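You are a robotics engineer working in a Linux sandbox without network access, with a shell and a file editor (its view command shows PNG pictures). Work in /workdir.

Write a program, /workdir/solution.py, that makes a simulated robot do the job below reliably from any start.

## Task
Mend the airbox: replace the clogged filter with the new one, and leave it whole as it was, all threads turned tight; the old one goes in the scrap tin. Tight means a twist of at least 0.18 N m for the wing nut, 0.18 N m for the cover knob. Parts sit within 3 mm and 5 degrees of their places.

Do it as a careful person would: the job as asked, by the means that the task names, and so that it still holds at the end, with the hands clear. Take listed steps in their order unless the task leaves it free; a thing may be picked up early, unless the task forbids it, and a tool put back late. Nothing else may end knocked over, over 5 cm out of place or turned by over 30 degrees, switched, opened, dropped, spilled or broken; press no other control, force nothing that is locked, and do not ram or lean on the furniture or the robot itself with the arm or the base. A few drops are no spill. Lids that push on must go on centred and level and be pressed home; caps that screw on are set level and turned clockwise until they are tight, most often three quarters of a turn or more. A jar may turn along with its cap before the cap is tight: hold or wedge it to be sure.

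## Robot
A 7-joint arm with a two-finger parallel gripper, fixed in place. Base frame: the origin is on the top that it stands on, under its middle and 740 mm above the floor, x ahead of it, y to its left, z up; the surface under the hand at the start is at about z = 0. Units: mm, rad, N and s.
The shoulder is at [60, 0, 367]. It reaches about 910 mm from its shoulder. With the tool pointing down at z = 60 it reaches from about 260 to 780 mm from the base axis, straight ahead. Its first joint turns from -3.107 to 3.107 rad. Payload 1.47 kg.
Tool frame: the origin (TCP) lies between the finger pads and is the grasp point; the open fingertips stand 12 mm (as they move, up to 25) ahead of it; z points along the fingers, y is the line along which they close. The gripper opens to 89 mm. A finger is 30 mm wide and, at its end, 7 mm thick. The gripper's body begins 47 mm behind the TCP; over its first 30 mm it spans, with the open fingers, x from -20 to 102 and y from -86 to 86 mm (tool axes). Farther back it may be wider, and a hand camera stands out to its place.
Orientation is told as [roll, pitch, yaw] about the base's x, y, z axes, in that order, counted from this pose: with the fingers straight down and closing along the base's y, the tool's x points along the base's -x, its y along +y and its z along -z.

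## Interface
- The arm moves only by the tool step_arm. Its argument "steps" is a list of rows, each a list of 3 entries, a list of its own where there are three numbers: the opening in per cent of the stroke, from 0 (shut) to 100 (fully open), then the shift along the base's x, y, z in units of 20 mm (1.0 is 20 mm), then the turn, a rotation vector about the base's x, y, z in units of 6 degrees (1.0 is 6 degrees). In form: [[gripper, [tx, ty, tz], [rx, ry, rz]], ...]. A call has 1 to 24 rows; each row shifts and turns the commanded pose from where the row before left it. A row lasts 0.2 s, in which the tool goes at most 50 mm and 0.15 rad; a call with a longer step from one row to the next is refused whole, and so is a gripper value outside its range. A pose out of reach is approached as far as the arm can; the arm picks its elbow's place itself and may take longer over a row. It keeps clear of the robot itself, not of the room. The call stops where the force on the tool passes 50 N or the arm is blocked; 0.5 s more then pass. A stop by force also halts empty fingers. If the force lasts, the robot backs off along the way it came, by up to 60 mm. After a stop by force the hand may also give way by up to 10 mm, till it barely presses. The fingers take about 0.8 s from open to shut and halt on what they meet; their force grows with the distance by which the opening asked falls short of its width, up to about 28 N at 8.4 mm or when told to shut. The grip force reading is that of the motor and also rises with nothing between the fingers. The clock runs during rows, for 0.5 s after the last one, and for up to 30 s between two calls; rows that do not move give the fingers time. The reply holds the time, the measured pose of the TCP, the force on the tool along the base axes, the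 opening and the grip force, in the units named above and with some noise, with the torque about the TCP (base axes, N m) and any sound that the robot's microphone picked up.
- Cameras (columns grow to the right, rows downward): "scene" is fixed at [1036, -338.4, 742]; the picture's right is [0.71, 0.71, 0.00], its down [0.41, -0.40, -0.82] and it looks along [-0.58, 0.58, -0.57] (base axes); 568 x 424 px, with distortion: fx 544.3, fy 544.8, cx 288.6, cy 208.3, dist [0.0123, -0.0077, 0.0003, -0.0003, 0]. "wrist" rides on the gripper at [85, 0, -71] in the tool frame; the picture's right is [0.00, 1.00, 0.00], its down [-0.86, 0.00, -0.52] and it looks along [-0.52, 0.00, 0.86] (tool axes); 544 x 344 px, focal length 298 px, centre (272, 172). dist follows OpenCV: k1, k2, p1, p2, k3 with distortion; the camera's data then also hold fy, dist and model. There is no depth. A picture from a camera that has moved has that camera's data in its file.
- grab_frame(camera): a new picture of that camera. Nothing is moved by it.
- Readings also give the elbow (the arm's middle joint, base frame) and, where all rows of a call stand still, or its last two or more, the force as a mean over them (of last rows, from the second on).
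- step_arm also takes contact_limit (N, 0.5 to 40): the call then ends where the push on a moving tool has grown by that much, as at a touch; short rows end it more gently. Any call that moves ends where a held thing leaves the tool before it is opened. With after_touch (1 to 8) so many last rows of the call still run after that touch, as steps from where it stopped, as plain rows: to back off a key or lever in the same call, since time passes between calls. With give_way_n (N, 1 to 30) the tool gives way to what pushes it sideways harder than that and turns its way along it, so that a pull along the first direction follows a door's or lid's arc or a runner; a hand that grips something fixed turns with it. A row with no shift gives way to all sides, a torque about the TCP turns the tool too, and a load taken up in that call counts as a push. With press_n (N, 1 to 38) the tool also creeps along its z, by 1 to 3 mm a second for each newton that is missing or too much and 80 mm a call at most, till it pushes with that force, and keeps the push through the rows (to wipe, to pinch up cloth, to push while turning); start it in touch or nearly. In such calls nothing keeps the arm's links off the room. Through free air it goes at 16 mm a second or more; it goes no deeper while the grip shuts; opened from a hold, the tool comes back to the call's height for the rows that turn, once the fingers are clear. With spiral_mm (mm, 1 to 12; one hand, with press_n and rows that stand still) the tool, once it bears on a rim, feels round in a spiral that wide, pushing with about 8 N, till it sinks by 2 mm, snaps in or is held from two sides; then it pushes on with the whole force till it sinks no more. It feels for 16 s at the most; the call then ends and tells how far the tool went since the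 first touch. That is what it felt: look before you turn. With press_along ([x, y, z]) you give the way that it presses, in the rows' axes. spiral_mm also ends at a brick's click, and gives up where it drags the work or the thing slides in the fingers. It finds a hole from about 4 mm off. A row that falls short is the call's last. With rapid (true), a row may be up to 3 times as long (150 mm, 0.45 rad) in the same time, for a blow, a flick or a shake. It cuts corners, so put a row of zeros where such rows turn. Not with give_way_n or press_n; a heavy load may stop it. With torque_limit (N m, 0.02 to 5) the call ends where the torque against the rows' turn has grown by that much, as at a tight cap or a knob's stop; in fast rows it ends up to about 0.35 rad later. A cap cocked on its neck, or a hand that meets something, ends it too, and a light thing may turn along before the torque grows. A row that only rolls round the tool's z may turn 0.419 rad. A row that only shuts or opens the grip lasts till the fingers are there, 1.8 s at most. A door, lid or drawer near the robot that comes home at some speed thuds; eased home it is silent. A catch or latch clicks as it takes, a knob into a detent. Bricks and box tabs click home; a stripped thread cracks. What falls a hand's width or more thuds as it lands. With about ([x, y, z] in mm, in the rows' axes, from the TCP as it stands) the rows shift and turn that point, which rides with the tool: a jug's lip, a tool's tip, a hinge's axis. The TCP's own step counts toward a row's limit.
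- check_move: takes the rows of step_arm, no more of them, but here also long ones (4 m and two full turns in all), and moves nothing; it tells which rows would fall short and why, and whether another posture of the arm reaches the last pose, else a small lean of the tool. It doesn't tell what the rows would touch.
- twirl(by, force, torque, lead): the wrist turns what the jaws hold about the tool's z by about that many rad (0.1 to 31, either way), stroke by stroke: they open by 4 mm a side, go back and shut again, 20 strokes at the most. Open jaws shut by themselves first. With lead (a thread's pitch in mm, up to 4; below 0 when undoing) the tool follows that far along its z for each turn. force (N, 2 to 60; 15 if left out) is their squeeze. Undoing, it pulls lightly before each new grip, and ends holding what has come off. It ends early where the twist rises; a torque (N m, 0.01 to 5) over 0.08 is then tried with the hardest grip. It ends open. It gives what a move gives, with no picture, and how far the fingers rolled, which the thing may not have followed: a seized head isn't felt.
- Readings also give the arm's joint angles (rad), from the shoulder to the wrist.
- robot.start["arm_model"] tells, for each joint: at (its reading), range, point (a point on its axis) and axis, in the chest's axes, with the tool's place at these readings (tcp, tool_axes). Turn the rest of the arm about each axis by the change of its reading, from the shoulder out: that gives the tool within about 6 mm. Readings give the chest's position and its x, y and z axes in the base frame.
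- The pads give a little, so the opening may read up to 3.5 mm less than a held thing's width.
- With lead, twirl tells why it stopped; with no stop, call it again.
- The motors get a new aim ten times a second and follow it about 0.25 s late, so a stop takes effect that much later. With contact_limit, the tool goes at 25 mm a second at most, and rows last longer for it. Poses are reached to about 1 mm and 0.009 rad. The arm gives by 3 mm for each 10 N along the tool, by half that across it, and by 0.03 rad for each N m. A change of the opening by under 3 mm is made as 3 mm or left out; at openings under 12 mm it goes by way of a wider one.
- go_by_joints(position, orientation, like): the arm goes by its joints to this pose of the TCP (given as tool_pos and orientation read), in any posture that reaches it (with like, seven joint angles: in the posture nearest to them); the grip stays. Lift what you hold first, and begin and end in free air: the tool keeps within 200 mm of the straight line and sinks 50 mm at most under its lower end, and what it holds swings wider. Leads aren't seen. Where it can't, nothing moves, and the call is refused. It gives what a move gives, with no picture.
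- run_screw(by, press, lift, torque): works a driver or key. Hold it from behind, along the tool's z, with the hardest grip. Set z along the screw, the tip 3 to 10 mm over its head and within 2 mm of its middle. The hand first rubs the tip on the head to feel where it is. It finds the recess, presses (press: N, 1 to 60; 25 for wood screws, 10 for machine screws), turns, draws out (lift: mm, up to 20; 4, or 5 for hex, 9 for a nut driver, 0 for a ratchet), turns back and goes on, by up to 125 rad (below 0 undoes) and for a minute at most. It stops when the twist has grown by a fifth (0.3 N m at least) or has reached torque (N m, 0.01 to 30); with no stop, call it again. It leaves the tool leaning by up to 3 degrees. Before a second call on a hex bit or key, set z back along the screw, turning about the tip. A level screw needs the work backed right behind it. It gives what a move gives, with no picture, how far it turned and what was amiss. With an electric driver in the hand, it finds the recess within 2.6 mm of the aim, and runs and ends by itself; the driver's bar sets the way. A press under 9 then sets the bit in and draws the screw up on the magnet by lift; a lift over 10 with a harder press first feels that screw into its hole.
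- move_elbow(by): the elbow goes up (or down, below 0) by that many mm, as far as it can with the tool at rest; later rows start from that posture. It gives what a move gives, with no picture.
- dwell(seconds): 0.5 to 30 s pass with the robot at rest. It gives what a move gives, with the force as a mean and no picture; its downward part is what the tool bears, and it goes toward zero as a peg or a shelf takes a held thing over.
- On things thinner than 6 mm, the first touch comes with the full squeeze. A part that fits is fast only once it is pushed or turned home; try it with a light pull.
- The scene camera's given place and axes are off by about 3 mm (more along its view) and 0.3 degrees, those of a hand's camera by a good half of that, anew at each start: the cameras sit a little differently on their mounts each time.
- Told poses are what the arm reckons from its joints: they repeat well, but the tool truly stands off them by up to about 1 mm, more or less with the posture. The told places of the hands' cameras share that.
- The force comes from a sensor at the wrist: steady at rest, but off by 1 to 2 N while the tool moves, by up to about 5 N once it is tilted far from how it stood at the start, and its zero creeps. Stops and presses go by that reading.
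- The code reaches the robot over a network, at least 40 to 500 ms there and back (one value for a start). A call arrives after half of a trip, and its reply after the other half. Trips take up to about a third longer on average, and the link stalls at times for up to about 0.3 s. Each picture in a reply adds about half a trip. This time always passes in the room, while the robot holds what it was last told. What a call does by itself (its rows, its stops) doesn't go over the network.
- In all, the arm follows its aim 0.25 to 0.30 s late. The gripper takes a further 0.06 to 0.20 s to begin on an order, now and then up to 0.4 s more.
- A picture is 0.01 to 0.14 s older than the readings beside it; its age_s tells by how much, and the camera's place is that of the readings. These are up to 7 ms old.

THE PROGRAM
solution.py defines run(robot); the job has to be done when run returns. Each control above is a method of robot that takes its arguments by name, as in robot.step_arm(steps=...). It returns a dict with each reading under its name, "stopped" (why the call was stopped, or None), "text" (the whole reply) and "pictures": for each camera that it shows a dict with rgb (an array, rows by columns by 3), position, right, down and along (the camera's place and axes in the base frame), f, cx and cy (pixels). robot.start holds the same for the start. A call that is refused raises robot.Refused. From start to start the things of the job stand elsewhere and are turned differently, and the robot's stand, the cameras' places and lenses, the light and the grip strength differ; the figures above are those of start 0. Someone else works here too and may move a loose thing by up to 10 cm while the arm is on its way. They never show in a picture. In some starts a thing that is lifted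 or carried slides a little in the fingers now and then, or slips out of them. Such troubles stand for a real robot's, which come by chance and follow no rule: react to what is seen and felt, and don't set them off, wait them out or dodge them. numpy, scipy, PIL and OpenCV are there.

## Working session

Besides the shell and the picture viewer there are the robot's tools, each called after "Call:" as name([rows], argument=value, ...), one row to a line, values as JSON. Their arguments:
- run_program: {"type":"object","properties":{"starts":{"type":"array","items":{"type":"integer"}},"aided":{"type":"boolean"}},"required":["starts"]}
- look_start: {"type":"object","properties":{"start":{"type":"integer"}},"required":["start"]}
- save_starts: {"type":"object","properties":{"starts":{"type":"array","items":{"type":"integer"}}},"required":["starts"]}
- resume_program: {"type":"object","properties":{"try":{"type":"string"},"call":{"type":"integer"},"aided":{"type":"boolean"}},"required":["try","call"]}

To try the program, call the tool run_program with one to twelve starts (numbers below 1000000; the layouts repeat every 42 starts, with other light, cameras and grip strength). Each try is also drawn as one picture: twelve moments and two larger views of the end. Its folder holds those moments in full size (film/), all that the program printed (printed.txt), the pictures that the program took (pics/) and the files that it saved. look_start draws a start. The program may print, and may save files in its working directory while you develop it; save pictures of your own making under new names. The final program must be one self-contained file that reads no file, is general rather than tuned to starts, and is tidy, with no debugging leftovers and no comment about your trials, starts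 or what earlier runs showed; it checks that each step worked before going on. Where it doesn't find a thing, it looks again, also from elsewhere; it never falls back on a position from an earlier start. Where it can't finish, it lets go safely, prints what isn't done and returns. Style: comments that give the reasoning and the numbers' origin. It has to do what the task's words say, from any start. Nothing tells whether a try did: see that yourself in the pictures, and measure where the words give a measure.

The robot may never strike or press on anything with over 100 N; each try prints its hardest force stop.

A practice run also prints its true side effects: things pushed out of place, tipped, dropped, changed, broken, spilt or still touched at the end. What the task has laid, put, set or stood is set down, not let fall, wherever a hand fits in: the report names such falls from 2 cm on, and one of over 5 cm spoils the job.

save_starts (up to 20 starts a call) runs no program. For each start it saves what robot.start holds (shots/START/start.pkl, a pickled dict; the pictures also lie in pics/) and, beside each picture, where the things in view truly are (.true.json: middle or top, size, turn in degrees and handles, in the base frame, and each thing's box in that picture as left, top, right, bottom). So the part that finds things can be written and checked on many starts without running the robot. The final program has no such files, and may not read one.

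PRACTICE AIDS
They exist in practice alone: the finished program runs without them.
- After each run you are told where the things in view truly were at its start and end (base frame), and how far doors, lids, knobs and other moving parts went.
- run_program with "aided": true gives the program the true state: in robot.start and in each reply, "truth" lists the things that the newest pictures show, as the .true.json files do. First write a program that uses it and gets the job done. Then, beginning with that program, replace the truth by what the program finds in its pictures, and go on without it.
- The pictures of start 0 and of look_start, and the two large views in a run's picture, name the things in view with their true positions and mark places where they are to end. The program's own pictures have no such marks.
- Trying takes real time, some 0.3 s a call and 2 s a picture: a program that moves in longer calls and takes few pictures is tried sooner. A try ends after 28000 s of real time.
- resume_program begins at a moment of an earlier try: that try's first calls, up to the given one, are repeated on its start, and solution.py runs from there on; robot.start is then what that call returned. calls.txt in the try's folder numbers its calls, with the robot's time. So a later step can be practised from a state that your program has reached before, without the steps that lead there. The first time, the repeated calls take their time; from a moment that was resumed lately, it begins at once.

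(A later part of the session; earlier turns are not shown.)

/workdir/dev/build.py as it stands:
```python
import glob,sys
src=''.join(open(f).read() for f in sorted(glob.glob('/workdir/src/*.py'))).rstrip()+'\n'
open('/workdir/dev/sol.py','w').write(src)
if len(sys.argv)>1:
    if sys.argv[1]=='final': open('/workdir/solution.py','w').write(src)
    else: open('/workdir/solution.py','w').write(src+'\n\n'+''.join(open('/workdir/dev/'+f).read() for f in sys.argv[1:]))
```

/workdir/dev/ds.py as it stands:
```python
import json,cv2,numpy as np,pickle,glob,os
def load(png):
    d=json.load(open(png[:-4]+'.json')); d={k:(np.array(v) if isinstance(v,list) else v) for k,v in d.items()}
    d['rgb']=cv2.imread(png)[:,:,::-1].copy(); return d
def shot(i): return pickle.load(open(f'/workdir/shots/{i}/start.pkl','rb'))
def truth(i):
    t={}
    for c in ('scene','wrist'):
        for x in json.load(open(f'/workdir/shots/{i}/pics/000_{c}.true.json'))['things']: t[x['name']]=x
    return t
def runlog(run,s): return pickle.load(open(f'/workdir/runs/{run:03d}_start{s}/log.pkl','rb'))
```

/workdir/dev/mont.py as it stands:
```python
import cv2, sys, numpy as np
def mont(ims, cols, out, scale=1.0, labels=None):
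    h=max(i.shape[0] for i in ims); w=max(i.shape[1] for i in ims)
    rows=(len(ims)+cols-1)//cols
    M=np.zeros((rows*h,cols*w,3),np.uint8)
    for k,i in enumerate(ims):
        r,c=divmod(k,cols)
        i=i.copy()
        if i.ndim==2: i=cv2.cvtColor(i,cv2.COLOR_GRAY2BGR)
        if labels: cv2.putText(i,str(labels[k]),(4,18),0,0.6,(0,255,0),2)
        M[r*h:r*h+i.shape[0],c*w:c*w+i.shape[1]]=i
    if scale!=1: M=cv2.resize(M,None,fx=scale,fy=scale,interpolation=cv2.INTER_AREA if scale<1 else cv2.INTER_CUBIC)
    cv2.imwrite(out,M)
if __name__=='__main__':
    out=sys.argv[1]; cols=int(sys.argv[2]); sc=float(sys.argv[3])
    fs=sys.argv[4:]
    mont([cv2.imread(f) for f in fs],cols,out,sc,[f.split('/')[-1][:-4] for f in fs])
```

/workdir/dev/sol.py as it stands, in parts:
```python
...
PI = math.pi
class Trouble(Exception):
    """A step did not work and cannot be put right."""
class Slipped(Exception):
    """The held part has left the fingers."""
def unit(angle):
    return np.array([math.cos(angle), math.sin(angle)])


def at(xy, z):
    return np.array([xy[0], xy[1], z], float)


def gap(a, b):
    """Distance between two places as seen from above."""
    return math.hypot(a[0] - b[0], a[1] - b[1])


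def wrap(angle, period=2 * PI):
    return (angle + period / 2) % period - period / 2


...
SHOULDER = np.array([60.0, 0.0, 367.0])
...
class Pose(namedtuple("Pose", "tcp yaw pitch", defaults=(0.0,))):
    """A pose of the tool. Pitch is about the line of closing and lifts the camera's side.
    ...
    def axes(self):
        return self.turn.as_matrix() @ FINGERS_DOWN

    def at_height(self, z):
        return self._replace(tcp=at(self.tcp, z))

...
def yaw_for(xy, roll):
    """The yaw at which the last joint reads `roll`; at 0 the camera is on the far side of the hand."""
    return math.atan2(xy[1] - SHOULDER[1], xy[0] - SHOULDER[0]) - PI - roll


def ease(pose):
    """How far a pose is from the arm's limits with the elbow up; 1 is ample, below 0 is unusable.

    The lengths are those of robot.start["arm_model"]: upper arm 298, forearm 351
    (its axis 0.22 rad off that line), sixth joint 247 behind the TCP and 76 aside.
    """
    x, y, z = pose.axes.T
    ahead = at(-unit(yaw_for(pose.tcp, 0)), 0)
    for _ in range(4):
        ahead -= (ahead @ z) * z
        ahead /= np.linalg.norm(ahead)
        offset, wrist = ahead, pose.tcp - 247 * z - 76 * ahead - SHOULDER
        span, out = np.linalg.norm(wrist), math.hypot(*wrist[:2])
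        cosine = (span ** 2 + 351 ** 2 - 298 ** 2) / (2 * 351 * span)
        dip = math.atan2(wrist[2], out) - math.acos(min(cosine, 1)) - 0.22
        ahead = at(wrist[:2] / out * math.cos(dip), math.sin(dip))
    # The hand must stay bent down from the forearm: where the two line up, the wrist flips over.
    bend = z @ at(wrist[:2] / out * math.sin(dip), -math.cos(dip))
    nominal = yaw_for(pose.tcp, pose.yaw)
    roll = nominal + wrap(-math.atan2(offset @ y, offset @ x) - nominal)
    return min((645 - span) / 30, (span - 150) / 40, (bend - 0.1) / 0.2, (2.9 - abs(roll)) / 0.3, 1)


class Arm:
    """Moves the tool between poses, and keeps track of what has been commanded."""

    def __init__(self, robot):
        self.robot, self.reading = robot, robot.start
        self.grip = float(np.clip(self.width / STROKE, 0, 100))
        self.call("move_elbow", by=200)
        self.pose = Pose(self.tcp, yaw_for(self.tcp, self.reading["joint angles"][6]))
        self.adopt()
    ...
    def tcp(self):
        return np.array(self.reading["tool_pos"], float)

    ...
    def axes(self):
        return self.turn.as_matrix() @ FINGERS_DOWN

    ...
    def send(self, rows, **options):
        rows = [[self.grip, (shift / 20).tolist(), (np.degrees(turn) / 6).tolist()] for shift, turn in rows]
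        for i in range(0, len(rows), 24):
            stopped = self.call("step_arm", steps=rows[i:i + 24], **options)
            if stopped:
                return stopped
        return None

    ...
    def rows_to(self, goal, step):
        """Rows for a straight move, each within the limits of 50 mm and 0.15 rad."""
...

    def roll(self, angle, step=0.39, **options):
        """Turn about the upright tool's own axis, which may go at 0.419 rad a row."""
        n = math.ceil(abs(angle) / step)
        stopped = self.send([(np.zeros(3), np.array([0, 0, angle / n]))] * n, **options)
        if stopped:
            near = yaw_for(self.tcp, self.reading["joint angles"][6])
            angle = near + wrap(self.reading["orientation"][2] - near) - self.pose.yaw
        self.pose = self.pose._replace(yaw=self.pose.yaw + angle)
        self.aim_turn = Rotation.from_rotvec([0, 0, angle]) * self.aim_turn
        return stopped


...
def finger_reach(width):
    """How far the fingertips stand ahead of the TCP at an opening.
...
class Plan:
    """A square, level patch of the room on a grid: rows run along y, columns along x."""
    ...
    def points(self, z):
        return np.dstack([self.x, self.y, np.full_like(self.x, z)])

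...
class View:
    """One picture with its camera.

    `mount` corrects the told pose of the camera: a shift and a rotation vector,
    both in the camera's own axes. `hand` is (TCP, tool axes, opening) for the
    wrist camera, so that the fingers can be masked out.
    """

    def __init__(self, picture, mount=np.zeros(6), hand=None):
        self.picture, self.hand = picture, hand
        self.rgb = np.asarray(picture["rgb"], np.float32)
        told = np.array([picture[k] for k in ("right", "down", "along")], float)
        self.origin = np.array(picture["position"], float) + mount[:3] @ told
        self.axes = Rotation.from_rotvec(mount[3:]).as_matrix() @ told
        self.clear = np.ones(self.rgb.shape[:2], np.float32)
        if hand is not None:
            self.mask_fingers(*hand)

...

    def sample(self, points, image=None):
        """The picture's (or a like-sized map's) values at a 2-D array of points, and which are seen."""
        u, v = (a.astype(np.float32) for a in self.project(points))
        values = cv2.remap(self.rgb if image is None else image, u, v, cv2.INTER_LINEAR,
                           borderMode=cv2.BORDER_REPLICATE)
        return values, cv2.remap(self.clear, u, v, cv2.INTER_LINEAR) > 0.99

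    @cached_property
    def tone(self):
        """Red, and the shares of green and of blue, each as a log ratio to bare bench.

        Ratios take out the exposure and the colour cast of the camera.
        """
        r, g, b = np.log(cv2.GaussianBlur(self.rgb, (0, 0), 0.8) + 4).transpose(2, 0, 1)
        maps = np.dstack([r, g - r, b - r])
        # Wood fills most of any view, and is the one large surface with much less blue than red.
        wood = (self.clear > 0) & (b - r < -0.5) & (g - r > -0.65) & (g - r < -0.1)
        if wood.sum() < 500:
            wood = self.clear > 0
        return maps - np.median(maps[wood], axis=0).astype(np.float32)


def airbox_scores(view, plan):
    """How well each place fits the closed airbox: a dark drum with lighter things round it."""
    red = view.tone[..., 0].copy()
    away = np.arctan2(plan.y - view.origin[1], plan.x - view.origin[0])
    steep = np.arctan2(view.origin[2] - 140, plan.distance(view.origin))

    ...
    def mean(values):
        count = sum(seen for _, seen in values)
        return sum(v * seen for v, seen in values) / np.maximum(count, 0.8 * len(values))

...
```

View /tmp/m.png

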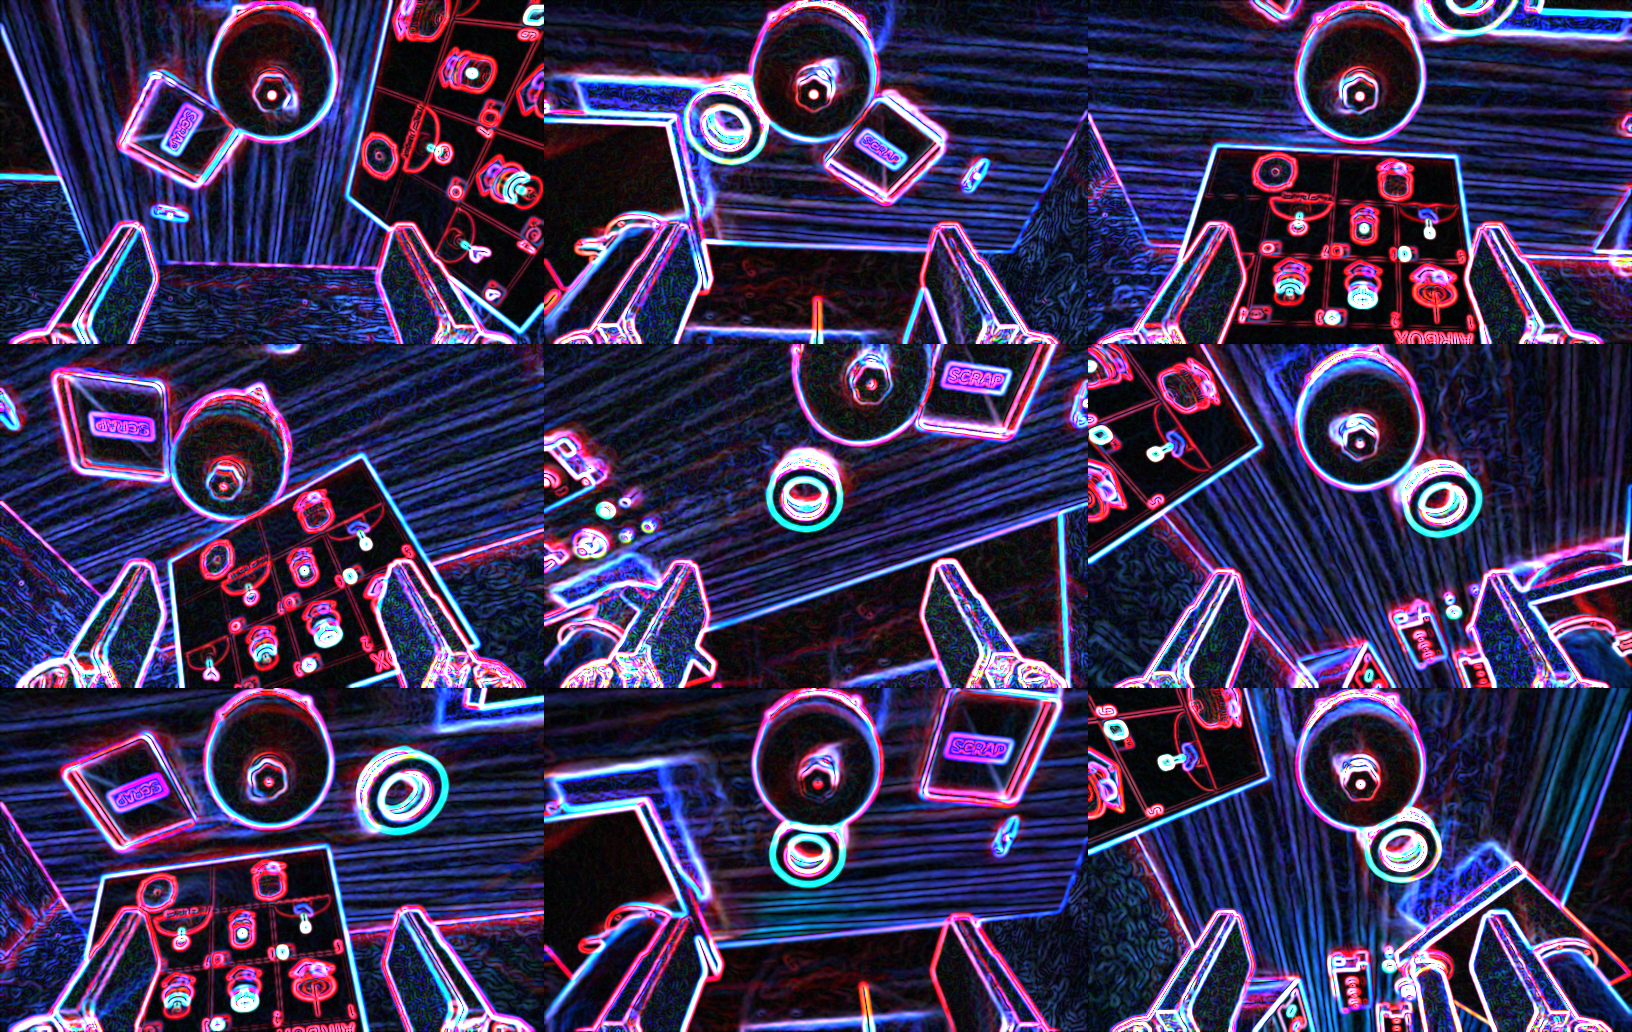

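```bash
cd /workdir && python3 - <<'E'
import sys; sys.path.insert(0,'dev')
from ds import *
from sol import *
np.set_printoptions(precision=2,suppress=True,linewidth=200)
# is exposure / cast constant in a start?  finger colour and a fixed bench patch per view
for s in (20,1,29,12):
    L=runlog(19,s); c=np.array(truth(s)['airbox cover']['centre'])
    o=[]
    for l in L:
        if l['tag']=='scene': continue
        im=l['pic']['rgb'].astype(float)+4
        o.append(f"{im.mean():.0f}/{np.log(im[...,2].mean()/im[...,0].mean()):.2f}")
    print(s,'mean',o)
    V=[View(l['pic'],hand=(l['tcp'],l['axes'],l['width'])) for l in L if l['tag']=='high']
    plan=Plan(c,400,4); S=[v.sample(plan.points(0)) for v in V]
    for i in range(4):
        (a,sa),(b,sb)=S[i],S[(i+1)%4]; m=sa&sb
        print('   ',np.median(np.log((a[m]+4)/(b[m]+4)),0),end='')
    print()
E
```

```text
20 mean ['116/-0.63', '107/-0.63', '120/-0.52', '115/-0.64', '105/-0.63', '96/-0.64', '103/-0.55', '88/-0.68', '98/-0.59']
    [-0.04 -0.04 -0.06]    [0.02 0.01 0.  ]    [0.   0.01 0.03]    [-0.02 -0.03 -0.05]
1 mean ['99/-0.68', '107/-0.56', '102/-0.58', '99/-0.65', '89/-0.66', '79/-0.65', '90/-0.62', '89/-0.58', '84/-0.56']
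    [ 0.   -0.01 -0.02]    [0.02 0.02 0.02]    [-0.    0.    0.02]    [-0.04 -0.04 -0.05]
29 mean ['102/-0.69', '100/-0.64', '108/-0.61', '100/-0.76', '87/-0.74', '74/-0.71', '83/-0.69', '81/-0.71', '92/-0.68']
    [-0.03 -0.04 -0.06]    [-0.04 -0.04 -0.05]    [-0.04 -0.04 -0.03]    [0.14 0.15 0.17]
12 mean ['130/-0.48', '132/-0.43', '133/-0.41', '117/-0.54', '101/-0.53', '101/-0.52', '114/-0.48', '108/-0.49', '108/-0.48']
    [-0.07 -0.07 -0.09]    [ 0.   -0.   -0.01]    [0.03 0.03 0.05]    [-0.05 -0.05 -0.06]
```

```bash
cd /workdir && python3 - <<'E'
import re
p='src/20_view.py'; s=open(p).read()
i=s.index('    @cached_property\n    def tone')
s=s[:i]+'''    @cached_property
    def logs(self):
        """Logarithms of red and of the ratios green to red and blue to red."""
        r, g, b = np.log(cv2.GaussianBlur(self.rgb, (0, 0), 0.8) + 4).transpose(2, 0, 1)
        return np.dstack([r, g - r, b - r])

    @cached_property
    def tone(self):
        """The same, less those of bare bench, which takes out exposure and colour cast."""
        return self.logs - (wood_colour([self]) if self.wood is None else self.wood)


def wood_colour(views):
    """Wood fills most of any wide view, and is the one large surface with far less blue than red."""
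    pixels = np.concatenate([v.logs[v.clear > 0] for v in views])
    wood = (pixels[:, 2] < -0.5) & (abs(pixels[:, 1] + 0.38) < 0.28)
    return np.median(pixels[wood] if wood.sum() > 500 else pixels, axis=0)


'''
s=s.replace('''def __init__(self, picture, mount=np.zeros(6), hand=None):
        self.picture, self.hand = picture, hand''','''def __init__(self, picture, mount=np.zeros(6), hand=None, wood=None):
        self.picture, self.hand, self.wood = picture, hand, wood''')
s=s.replace("so that the fingers can be masked out.\n","so that the fingers can be masked out. `wood` is the colour of\n    the bench, if that is known.\n")
open(p,'w').write(s)
E
cat > src/40_room.py <<'E'
# ---------------------------------------------------------------- free space

# An upright block with rounded corners; with no half sides it is a cylinder.
Block = namedtuple("Block", "xy radius top half yaw", defaults=((0, 0), 0.0))

STAND = Block((2, 32), 0, 100, (138, 173))  # the plate that the robot stands on
BENCH_RADIUS = 430  # farther from the airbox, wooden walls cannot be told from the bench


def hand_balls(width):
    """The hand as balls (x, y, z, radius) in the tool's axes, from the robot's description."""
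    balls = [(80, 0, -75, 28), (0, 0, -110, 48), (0, 0, -175, 55), (0, 0, -247, 65)]
    for side in (-1, 1):
        balls += [(x, side * (width / 2 + 3), finger_reach(width) - 6, 6) for x in (-9, 9)]
        balls += [(0, side * (width / 2 + 20), -22, 20), (0, side * 55, -75, 32)]
    return np.array(balls, float)


def bare_bench(view):
    """A map of the pixels that show bare bench: wide, wood-coloured patches with no sharp edge."""
    tone = cv2.GaussianBlur(view.tone, (0, 0), 1)
    slope = np.hypot(cv2.Sobel(tone, cv2.CV_32F, 1, 0), cv2.Sobel(tone, cv2.CV_32F, 0, 1)) / 8
    # The grain changes by up to half as much from pixel to pixel.
    smooth = (slope < [0.05, 0.025, 0.04]).all(axis=2)
    red, green, blue = tone.transpose(2, 0, 1)
    # Sheen makes wood nearly as pale as paper; so a patch is judged by its median as well.
    maybe = smooth & (view.clear > 0) & (red > -1.1) & (abs(green) < 0.28) & (abs(blue + 0.1) < 0.48)
    count, labels, stats, _ = cv2.connectedComponentsWithStats(
        cv2.morphologyEx(maybe.astype(np.uint8), cv2.MORPH_OPEN, np.ones((5, 5))), connectivity=4)
    bare = np.zeros(labels.shape, np.uint8)
    for i in range(1, count):
        if stats[i, cv2.CC_STAT_AREA] > 1500 and np.median(blue[labels == i]) < 0.17:
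            bare[labels == i] = 1
    # Growing by two pixels gives back what the edges' blur took, and closes specks.
    return cv2.dilate(bare, np.ones((5, 5))).astype(np.float32)


class Room:
    """What is in the way: known things as blocks, and all else that was not seen to be bare bench."""

    def __init__(self, axis, views, blocks):
        self.axis, self.plan = axis, Plan(axis, BENCH_RADIUS + 120, 4)
        self.blocks = {"stand": STAND, **blocks}
        free = np.zeros(self.plan.x.shape, bool)
        for view in views:
            bare, seen = view.sample(self.plan.points(0), bare_bench(view))
            free |= seen & (bare > 0.9)
        # Known things may go away, so their places count as bench, shadows included.
        for block in blocks.values():
            free |= self.distance(block, self.plan.points(0)) < 30
        free &= self.plan.distance(axis) < BENCH_RADIUS
        inside, outside = (cv2.distanceTransform(m.astype(np.uint8), cv2.DIST_L2, 5) for m in (free, ~free))
        self.free = (inside - outside) * self.plan.step

    @staticmethod
    def distance(block, points):
        along, across = unit(block.yaw), unit(block.yaw + PI / 2)
        offset = points[..., :2] - block.xy
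        a, b = abs(offset @ along) - block.half[0], abs(offset @ across) - block.half[1]
        side = np.hypot(np.maximum(a, 0), np.maximum(b, 0)) + np.minimum(np.maximum(a, b), 0) - block.radius
        above = points[..., 2] - block.top
        return np.hypot(np.maximum(side, 0), np.maximum(above, 0)) + np.minimum(np.maximum(side, above), 0)

    def clearance(self, points, ignore=()):
        """Distance of points from the nearest thing.

        Of unknown things only the outline is known. They are taken to rise from it by
        three in one, as the leaflet does, which leaves small things low.
        """
        cell = np.round((points[..., :2] - self.plan.centre) / self.plan.step).astype(int) + self.plan.n
        cell = np.clip(cell, 0, 2 * self.plan.n)
        unknown = self.free[cell[..., 1], cell[..., 0]] + points[..., 2] / 3
        return np.min([unknown] + [self.distance(b, points) for n, b in self.blocks.items() if n not in ignore], axis=0)

    def hand_clearance(self, pose, width, ignore=()):
        balls = hand_balls(width)
        centres = np.asarray(pose.tcp)[..., None, :] + balls[:, :3] @ pose.axes.T
        return (self.clearance(centres, ignore) - balls[:, 3]).min(axis=-1)

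    def reserve(self, part):
        """Choose the spot where a part is to wait, and keep it."""
        spots = Plan(self.axis, BENCH_RADIUS, 10).points(0).reshape(-1, 3)
        reach = np.linalg.norm(spots[:, :2] - SHOULDER[:2], axis=1)
        floor = self.clearance(spots, [part.name]) - part.radius
        # The hand hangs upright, which is easy for the arm between these distances.
        good = (floor > 5) & (reach > 350) & (reach < 680)
        if not good.any():
            raise Trouble(f"there is no room on the bench for the {part.name}")
        spots, reach, floor = spots[good], reach[good], floor[good]
        hand = np.sort([self.hand_clearance(Pose(spots + [0, 0, part.hold], yaw), part.opening, [part.name])
                        for yaw in np.arange(12) * PI / 6], axis=0)[-5]
        # Room counts up to 45 mm; beyond that, a spot near the airbox and at mid reach is better.
        score = (np.minimum(np.minimum(floor, 1.5 * hand), 45) - 0.04 * np.linalg.norm(spots[:, :2] - self.axis, axis=1)
                 - 0.15 * np.maximum(abs(reach - 520) - 120, 0))
        spot = spots[np.argmax(score), :2]
        self.blocks[part.name] = Block(spot, part.radius, part.height)
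        return spot


E
cat > src/12_parts.py <<'E'
# The parts, measured on the airbox. seat: height of the underside when in place.
# hold: height of the TCP over the underside, such that the fingertips reach well down the
# part and still clear what is under it. width: reading when held. opening: to pass over it.
Part = namedtuple("Part", "name radius height seat hold width opening")
KNOB = Part("cover knob", 18, 19, 169, 27.5, 33.6, 52)
COVER = Part("cover", 72, 103, 66, 116.6, 40, 60)
SEAL = Part("seal", 7.5, 12, 140, 27.5, 14.9, 34)
NUT = Part("wing nut", 20, 19, 128, 28, 16.6, 53)
LID = Part("filter lid", 60, 23, 105, 36.3, 34.1, 54)
OLD_FILTER = Part("clogged filter", 58, 46, 66, 46, 26.4, 45)
NEW_FILTER = OLD_FILTER._replace(name="new filter")

STUD_TOP = 179.5
TIN_HALF, TIN_RIM, TIN_FLOOR = 75, 28, 4


E
python3 dev/build.py
cat > dev/t_occ.py <<'E'
import sys,pickle,cv2,time; sys.path.insert(0,'dev')
from mont import mont
from ds import *
from sol import *
def views(L,tag): return [View(l['pic'],hand=(l['tcp'],l['axes'],l['width'])) for l in L if l['tag']==tag]
ims=[]; S=(1,4,5,6,10,11,12,15,20,21,26,29)
for s in S:
    L=runlog(19,s); T={x['name']:x for l in L for x in l['truth']}; c=np.array(T['airbox cover']['centre'][:2])
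    V=views(L,'high'); w=wood_colour(V)
    for v in V: v.wood=w
    t0=time.time()
    room=Room(c,V,{'airbox':Block(c,78,188),'new filter':Block(np.array(T['new filter']['centre'][:2]),58,46),'tin':Block(np.array(T['air scrap']['top'][:2]),0,28,(75,75),np.radians(T['air scrap']['yaw']))})
    for p in (COVER,LID,NUT,KNOB,SEAL): room.reserve(p)
    plan=Plan(c,500,2.5)
    best=np.full(plan.x.shape,-1e9); out=np.zeros(plan.x.shape+(3,))
    for v in V:
        rgb,seen=v.sample(plan.points(0)); b,_=v.sample(plan.points(0),bare_bench(v))
        sc=np.where(seen,b*1000-plan.distance(v.origin),-1e8)
        m=sc>best; best[m]=sc[m]; out[m]=rgb[m]
    parts=[p.name for p in (COVER,LID,NUT,KNOB,SEAL)]
    m=room.clearance(plan.points(0),parts)<=0
    out[m]=out[m]*0.6+np.array([0,0,100])
    for n in parts: out[room.distance(room.blocks[n],plan.points(0))<0]=(0,200,0)
    print(s,round(time.time()-t0,1),[(int(room.clearance(at(room.blocks[n].xy,0),[n])-room.blocks[n].radius),int(gap(room.blocks[n].xy,SHOULDER))) for n in parts])
    ims.append(out[::-1,:,::-1].astype(np.uint8))
mont(ims,4,'/tmp/m.png',1.0,S)
E
python3 dev/t_occ.py
```

```text
1 0.4 [(49, 466), (45, 640), (56, 502), (72, 545), (74, 401)]
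4 0.3 [(47, 440), (43, 376), (44, 605), (34, 620), (35, 672)]
5 0.4 [(40, 677), (48, 594), (48, 400), (61, 510), (53, 449)]
6 0.4 [(46, 481), (44, 495), (50, 622), (66, 653), (74, 640)]
10 0.4 [(46, 405), (48, 480), (53, 612), (62, 595), (49, 576)]
11 0.4 [(52, 400), (47, 474), (53, 406), (55, 605), (49, 500)]
12 0.4 [(49, 401), (44, 441), (44, 532), (44, 374), (52, 457)]
15 0.4 [(47, 480), (45, 510), (67, 611), (47, 630), (57, 390)]
20 0.3 [(46, 568), (47, 400), (47, 629), (54, 500), (68, 350)]
21 0.4 [(45, 401), (47, 409), (44, 590), (50, 528), (58, 679)]
26 0.4 [(47, 413), (49, 539), (48, 593), (68, 550), (48, 641)]
29 0.4 [(51, 400), (38, 506), (56, 584), (57, 350), (65, 679)]
```

View /tmp/m.png

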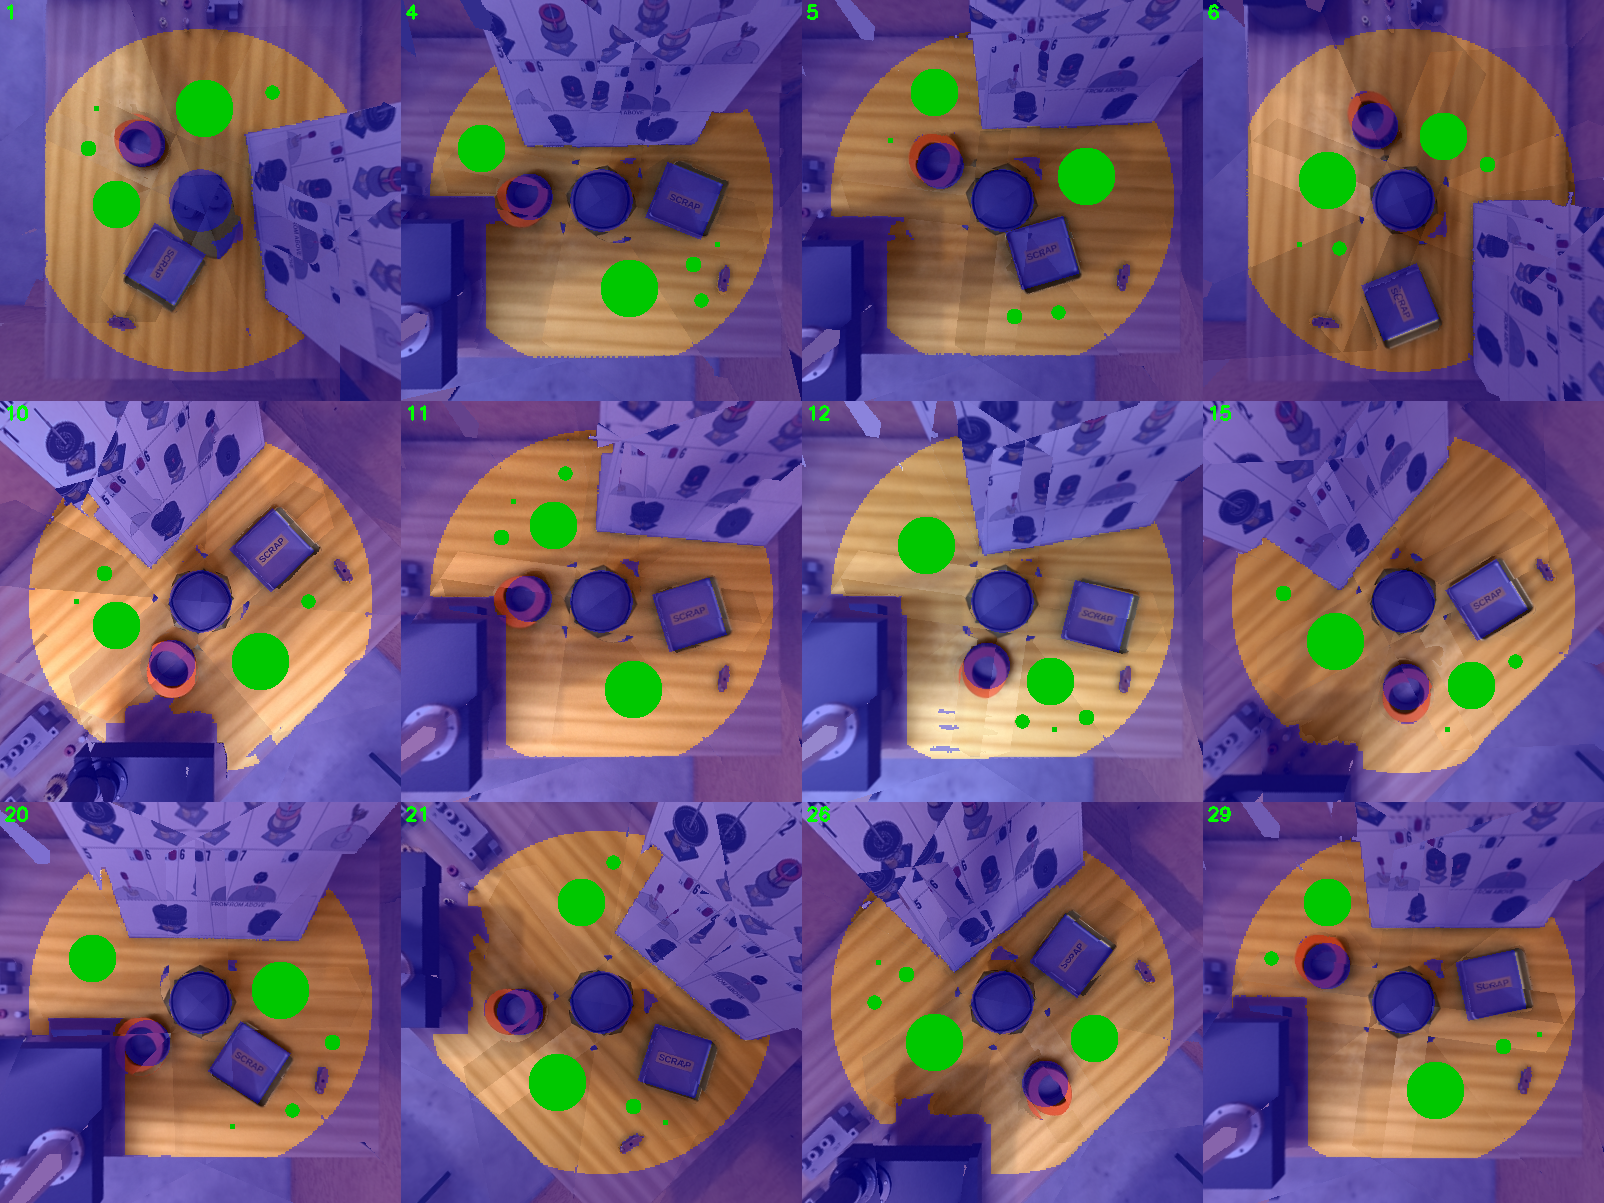

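```bash
cd /workdir && python3 - <<'E'
p='src/15_arm.py'; s=open(p).read()
i=s.index('def ease(pose):'); j=s.index('class Arm:')
s=s[:i]+'''def forearm(pose):
    """Place of the sixth joint and direction of the forearm, with the elbow up.

    The lengths are those of robot.start["arm_model"]: upper arm 298, forearm 351
    (its axis 0.22 rad off that line), sixth joint 247 behind the TCP and 76 aside.
    """
    z = pose.axes[:, 2]
    ahead = at(-unit(yaw_for(pose.tcp, 0)), 0)
    for _ in range(4):
        aside = ahead - (ahead @ z) * z
        wrist = pose.tcp - 247 * z - 76 * aside / np.linalg.norm(aside) - SHOULDER
        span, out = np.linalg.norm(wrist), math.hypot(*wrist[:2])
        cosine = (span ** 2 + 351 ** 2 - 298 ** 2) / (2 * 351 * span)
        dip = math.atan2(wrist[2], out) - math.acos(min(cosine, 1)) - 0.22
        ahead = at(wrist[:2] / out * math.cos(dip), math.sin(dip))
    return wrist + SHOULDER, ahead


def ease(pose):
    """How far a pose is from the arm's limits: 1 is ample, below 0 is unusable."""
    x, y, z = pose.axes.T
    wrist, ahead = forearm(pose)
    span = np.linalg.norm(wrist - SHOULDER)
    # The hand must stay bent down from the forearm: where the two line up, the wrist flips over.
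    bend = z @ np.cross(at(unit(yaw_for(wrist, PI / 2)), 0), ahead)
    nominal = yaw_for(pose.tcp, pose.yaw)
    roll = nominal + wrap(-math.atan2(ahead @ y, ahead @ x) - nominal)
    return min((646 - span) / 25, (span - 150) / 40, (bend - 0.05) / 0.2, (2.9 - abs(roll)) / 0.3, 1)


'''+s[j:]
s=s.replace('''    def roll(self, angle''','''    def feel(self, z, step=5, limit=4):
        """Go straight up or down to a height, or until something is touched; True at a touch."""
        goal = self.pose.at_height(z)
        stopped = self.send(self.rows_to(goal, step), contact_limit=limit)
        self.pose, self.aim_turn = goal, goal.turn
        if stopped or abs(self.tcp[2] - z) > 1.6:
            self.pose = goal.at_height(self.tcp[2])
        if stopped and "left the tool" in stopped:
            raise Slipped()
        return bool(stopped)

    def roll(self, angle''')
open(p,'w').write(s)
p='src/40_room.py'; s=open(p).read()
s=s.replace('''        inside, outside = (cv2.distanceTransform(m.astype(np.uint8), cv2.DIST_L2, 5) for m in (free, ~free))
        self.free = (inside - outside) * self.plan.step
''','''        # Of other things only the outline is known. Narrow ones are taken to be low, and
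        # those over 45 mm across to be as tall as the leaflet.
        disc = cv2.getStructuringElement(cv2.MORPH_ELLIPSE, (11, 11))
        wide = cv2.morphologyEx((~free).astype(np.uint8), cv2.MORPH_OPEN, disc) > 0
        self.unknown = [(self.distance_map(~free), 25), (self.distance_map(wide), 270)]

    def distance_map(self, taken):
        outside, inside = (cv2.distanceTransform(m.astype(np.uint8), cv2.DIST_L2, 5) for m in (~taken, taken))
        return (outside - inside) * self.plan.step
''')
i=s.index('    @staticmethod\n    def distance'); j=s.index('    def reserve')
s=s[:i]+'''    def clearance(self, points, ignore=()):
        """Distance of points from the nearest thing."""
        cell = np.round((points[..., :2] - self.plan.centre) / self.plan.step).astype(int) + self.plan.n
        cell = np.clip(cell, 0, 2 * self.plan.n)
        things = [(side[cell[..., 1], cell[..., 0]], top) for side, top in self.unknown]
        things += [(b.distance(points), b.top) for name, b in self.blocks.items() if name not in ignore]
        return np.min([outside(side, points[..., 2] - top) for side, top in things], axis=0)

    def hand_clearance(self, pose, width, ignore=()):
        balls = hand_balls(width)
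        centres = pose.tcp[..., None, :] + balls[:, :3] @ pose.axes.T
        return (self.clearance(centres, ignore) - balls[:, 3]).min(axis=-1)

    def merit(self, pose, width, ignore=()):
        """How good a pose is, as mm of room for hand and forearm; 35 is as good as any."""
        wrist, ahead = forearm(pose)
        arm = self.clearance(wrist - np.outer([0, 70, 140], ahead)).min() - 55
        return min(self.hand_clearance(pose, width, ignore), arm, 70 * ease(pose) - 20, 35)

'''+s[j:]
s=s.replace('''# An upright block with rounded corners; with no half sides it is a cylinder.
Block = namedtuple("Block", "xy radius top half yaw", defaults=((0, 0), 0.0))
''','''def outside(a, b):
    """Distance from a corner, given the distances beyond its two faces; below 0 inside."""
    return np.hypot(np.maximum(a, 0), np.maximum(b, 0)) + np.minimum(np.maximum(a, b), 0)


class Block(namedtuple("Block", "xy radius top half yaw", defaults=((0, 0), 0.0))):
    """An upright block with rounded corners; with no half sides it is a cylinder."""

    def distance(self, points):
        offset = points[..., :2] - self.xy
        return outside(abs(offset @ unit(self.yaw)) - self.half[0],
                       abs(offset @ unit(self.yaw + PI / 2)) - self.half[1]) - self.radius

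''')
s=s.replace("self.distance(block, self.plan.points(0)) < 30","block.distance(self.plan.points(0)) < 30")
i=s.index('        # Room counts up to 45')
s=s[:i]+'''        way = np.min([self.clearance(at(self.axis, 200) + t * (spots - at(self.axis, 0)), ["airbox"])
                      for t in (0.4, 0.6, 0.8, 1)], axis=0) - 90
        # Room counts up to 45 mm; beyond that, a spot near the airbox and at mid reach is better.
        score = (np.min([floor, 1.5 * hand, 3 * way], axis=0).clip(max=45)
                 - 0.04 * np.linalg.norm(spots[:, :2] - self.axis, axis=1)
                 - 0.15 * np.maximum(abs(reach - 520) - 120, 0))
        self.blocks[part.name] = Block(spots[np.argmax(score), :2], part.radius, part.height)


'''
open(p,'w').write(s)
E
sed -i 's/room.distance(room.blocks\[n\],plan.points(0))/room.blocks[n].distance(plan.points(0))/' dev/t_occ.py
python3 dev/build.py && python3 dev/t_occ.py && python3 - <<'E'
import sys; sys.path.insert(0,'/workdir/dev')
from sol import *
np.set_printoptions(precision=1,suppress=True,linewidth=200)
for pitch in (0,0.52):
  for r in (180,250,330,400,520,670,750,815):
    print(pitch,r,np.array([ease(Pose(np.array([60+r,0,50.]),yaw_for([60+r,0],q),pitch)) for q in np.arange(-2.8,2.9,0.4)]))
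E
```

```text
1 0.4 [(49, 466), (45, 640), (54, 512), (56, 363), (54, 431)]
4 0.3 [(26, 440), (16, 594), (18, 538), (17, 676), (22, 590)]
5 0.4 [(40, 677), (37, 384), (47, 370), (55, 490), (70, 658)]
6 0.4 [(46, 481), (44, 495), (50, 596), (74, 640), (74, 653)]
10 0.4 [(46, 405), (46, 480), (60, 595), (56, 401), (46, 555)]
11 0.4 [(52, 400), (40, 456), (48, 393), (42, 552), (40, 466)]
12 0.4 [(45, 450), (49, 381), (54, 353), (21, 543), (39, 671)]
15 0.4 [(47, 480), (30, 510), (48, 637), (30, 544), (54, 389)]
20 0.3 [(46, 568), (46, 390), (46, 364), (34, 597), (40, 506)]
21 0.4 [(45, 401), (36, 357), (39, 587), (36, 385), (53, 660)]
26 0.4 [(47, 413), (36, 539), (44, 667), (84, 527), (36, 628)]
29 0.4 [(34, 400), (27, 551), (24, 455), (38, 662), (26, 411)]
0 180 [0.3 0.3 0.3 0.3 0.3 0.3 0.3 0.3 0.3 0.3 0.3 0.3 0.3 0.3 0.3]
0 250 [0.3 0.9 0.9 0.9 0.9 0.9 0.9 0.9 0.9 0.9 0.9 0.9 0.9 0.9 0.3]
0 330 [0.3 0.3 0.3 0.3 0.3 0.3 0.3 0.3 0.3 0.3 0.3 0.3 0.3 0.3 0.3]
0 400 [0.3 0.9 0.9 0.9 0.9 0.9 0.9 0.9 0.9 0.9 0.9 0.9 0.9 0.9 0.3]
0 520 [0.3 1.  1.  1.  1.  1.  1.  1.  1.  1.  1.  1.  1.  1.  0.3]
0 670 [0.3 1.  1.  1.  1.  1.  1.  1.  1.  1.  1.  1.  1.  1.  0.3]
0 750 [-1.3 -1.3 -1.3 -1.3 -1.3 -1.3 -1.3 -1.3 -1.3 -1.3 -1.3 -1.3 -1.3 -1.3 -1.3]
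0 815 [-3.9 -3.9 -3.9 -3.9 -3.9 -3.9 -3.9 -3.9 -3.9 -3.9 -3.9 -3.9 -3.9 -3.9 -3.9]
0.52 180 [-0.7 -0.6 -0.6 -0.7 -0.9 -1.6 -2.7 -3.2 -2.7 -1.6 -0.9 -0.7 -0.6 -0.6 -0.7]
0.52 250 [-0.5 -0.3 -0.1 -0.1 -0.3 -1.4 -2.3 -2.7 -2.3 -1.4 -0.3 -0.1 -0.1 -0.3 -0.5]
0.52 330 [-0.4  0.   0.3  0.5  0.  -1.  -1.8 -2.  -1.8 -1.   0.   0.5  0.3  0.  -0.4]
0.52 400 [-0.3  0.3  0.7  1.   0.4 -0.7 -1.3 -1.4 -1.3 -0.7  0.4  1.   0.7  0.3 -0.3]
0.52 520 [-0.1  0.6  1.   1.   1.   0.1 -0.2 -0.2 -0.2  0.1  1.   1.   1.   0.6 -0.1]
0.52 670 [-3.1 -2.1 -0.6  1.   1.   1.   0.6  1.   0.6  1.   1.   1.  -0.6 -2.1 -3.1]
0.52 750 [-6.3 -5.3 -3.8 -2.  -0.1  1.   1.   0.5  1.   1.  -0.1 -2.  -3.8 -5.3 -6.3]
0.52 815 [-8.9 -7.9 -6.3 -4.5 -2.7 -1.1 -0.2  0.2 -0.2 -1.1 -2.7 -4.5 -6.3 -7.9 -8.9]
```

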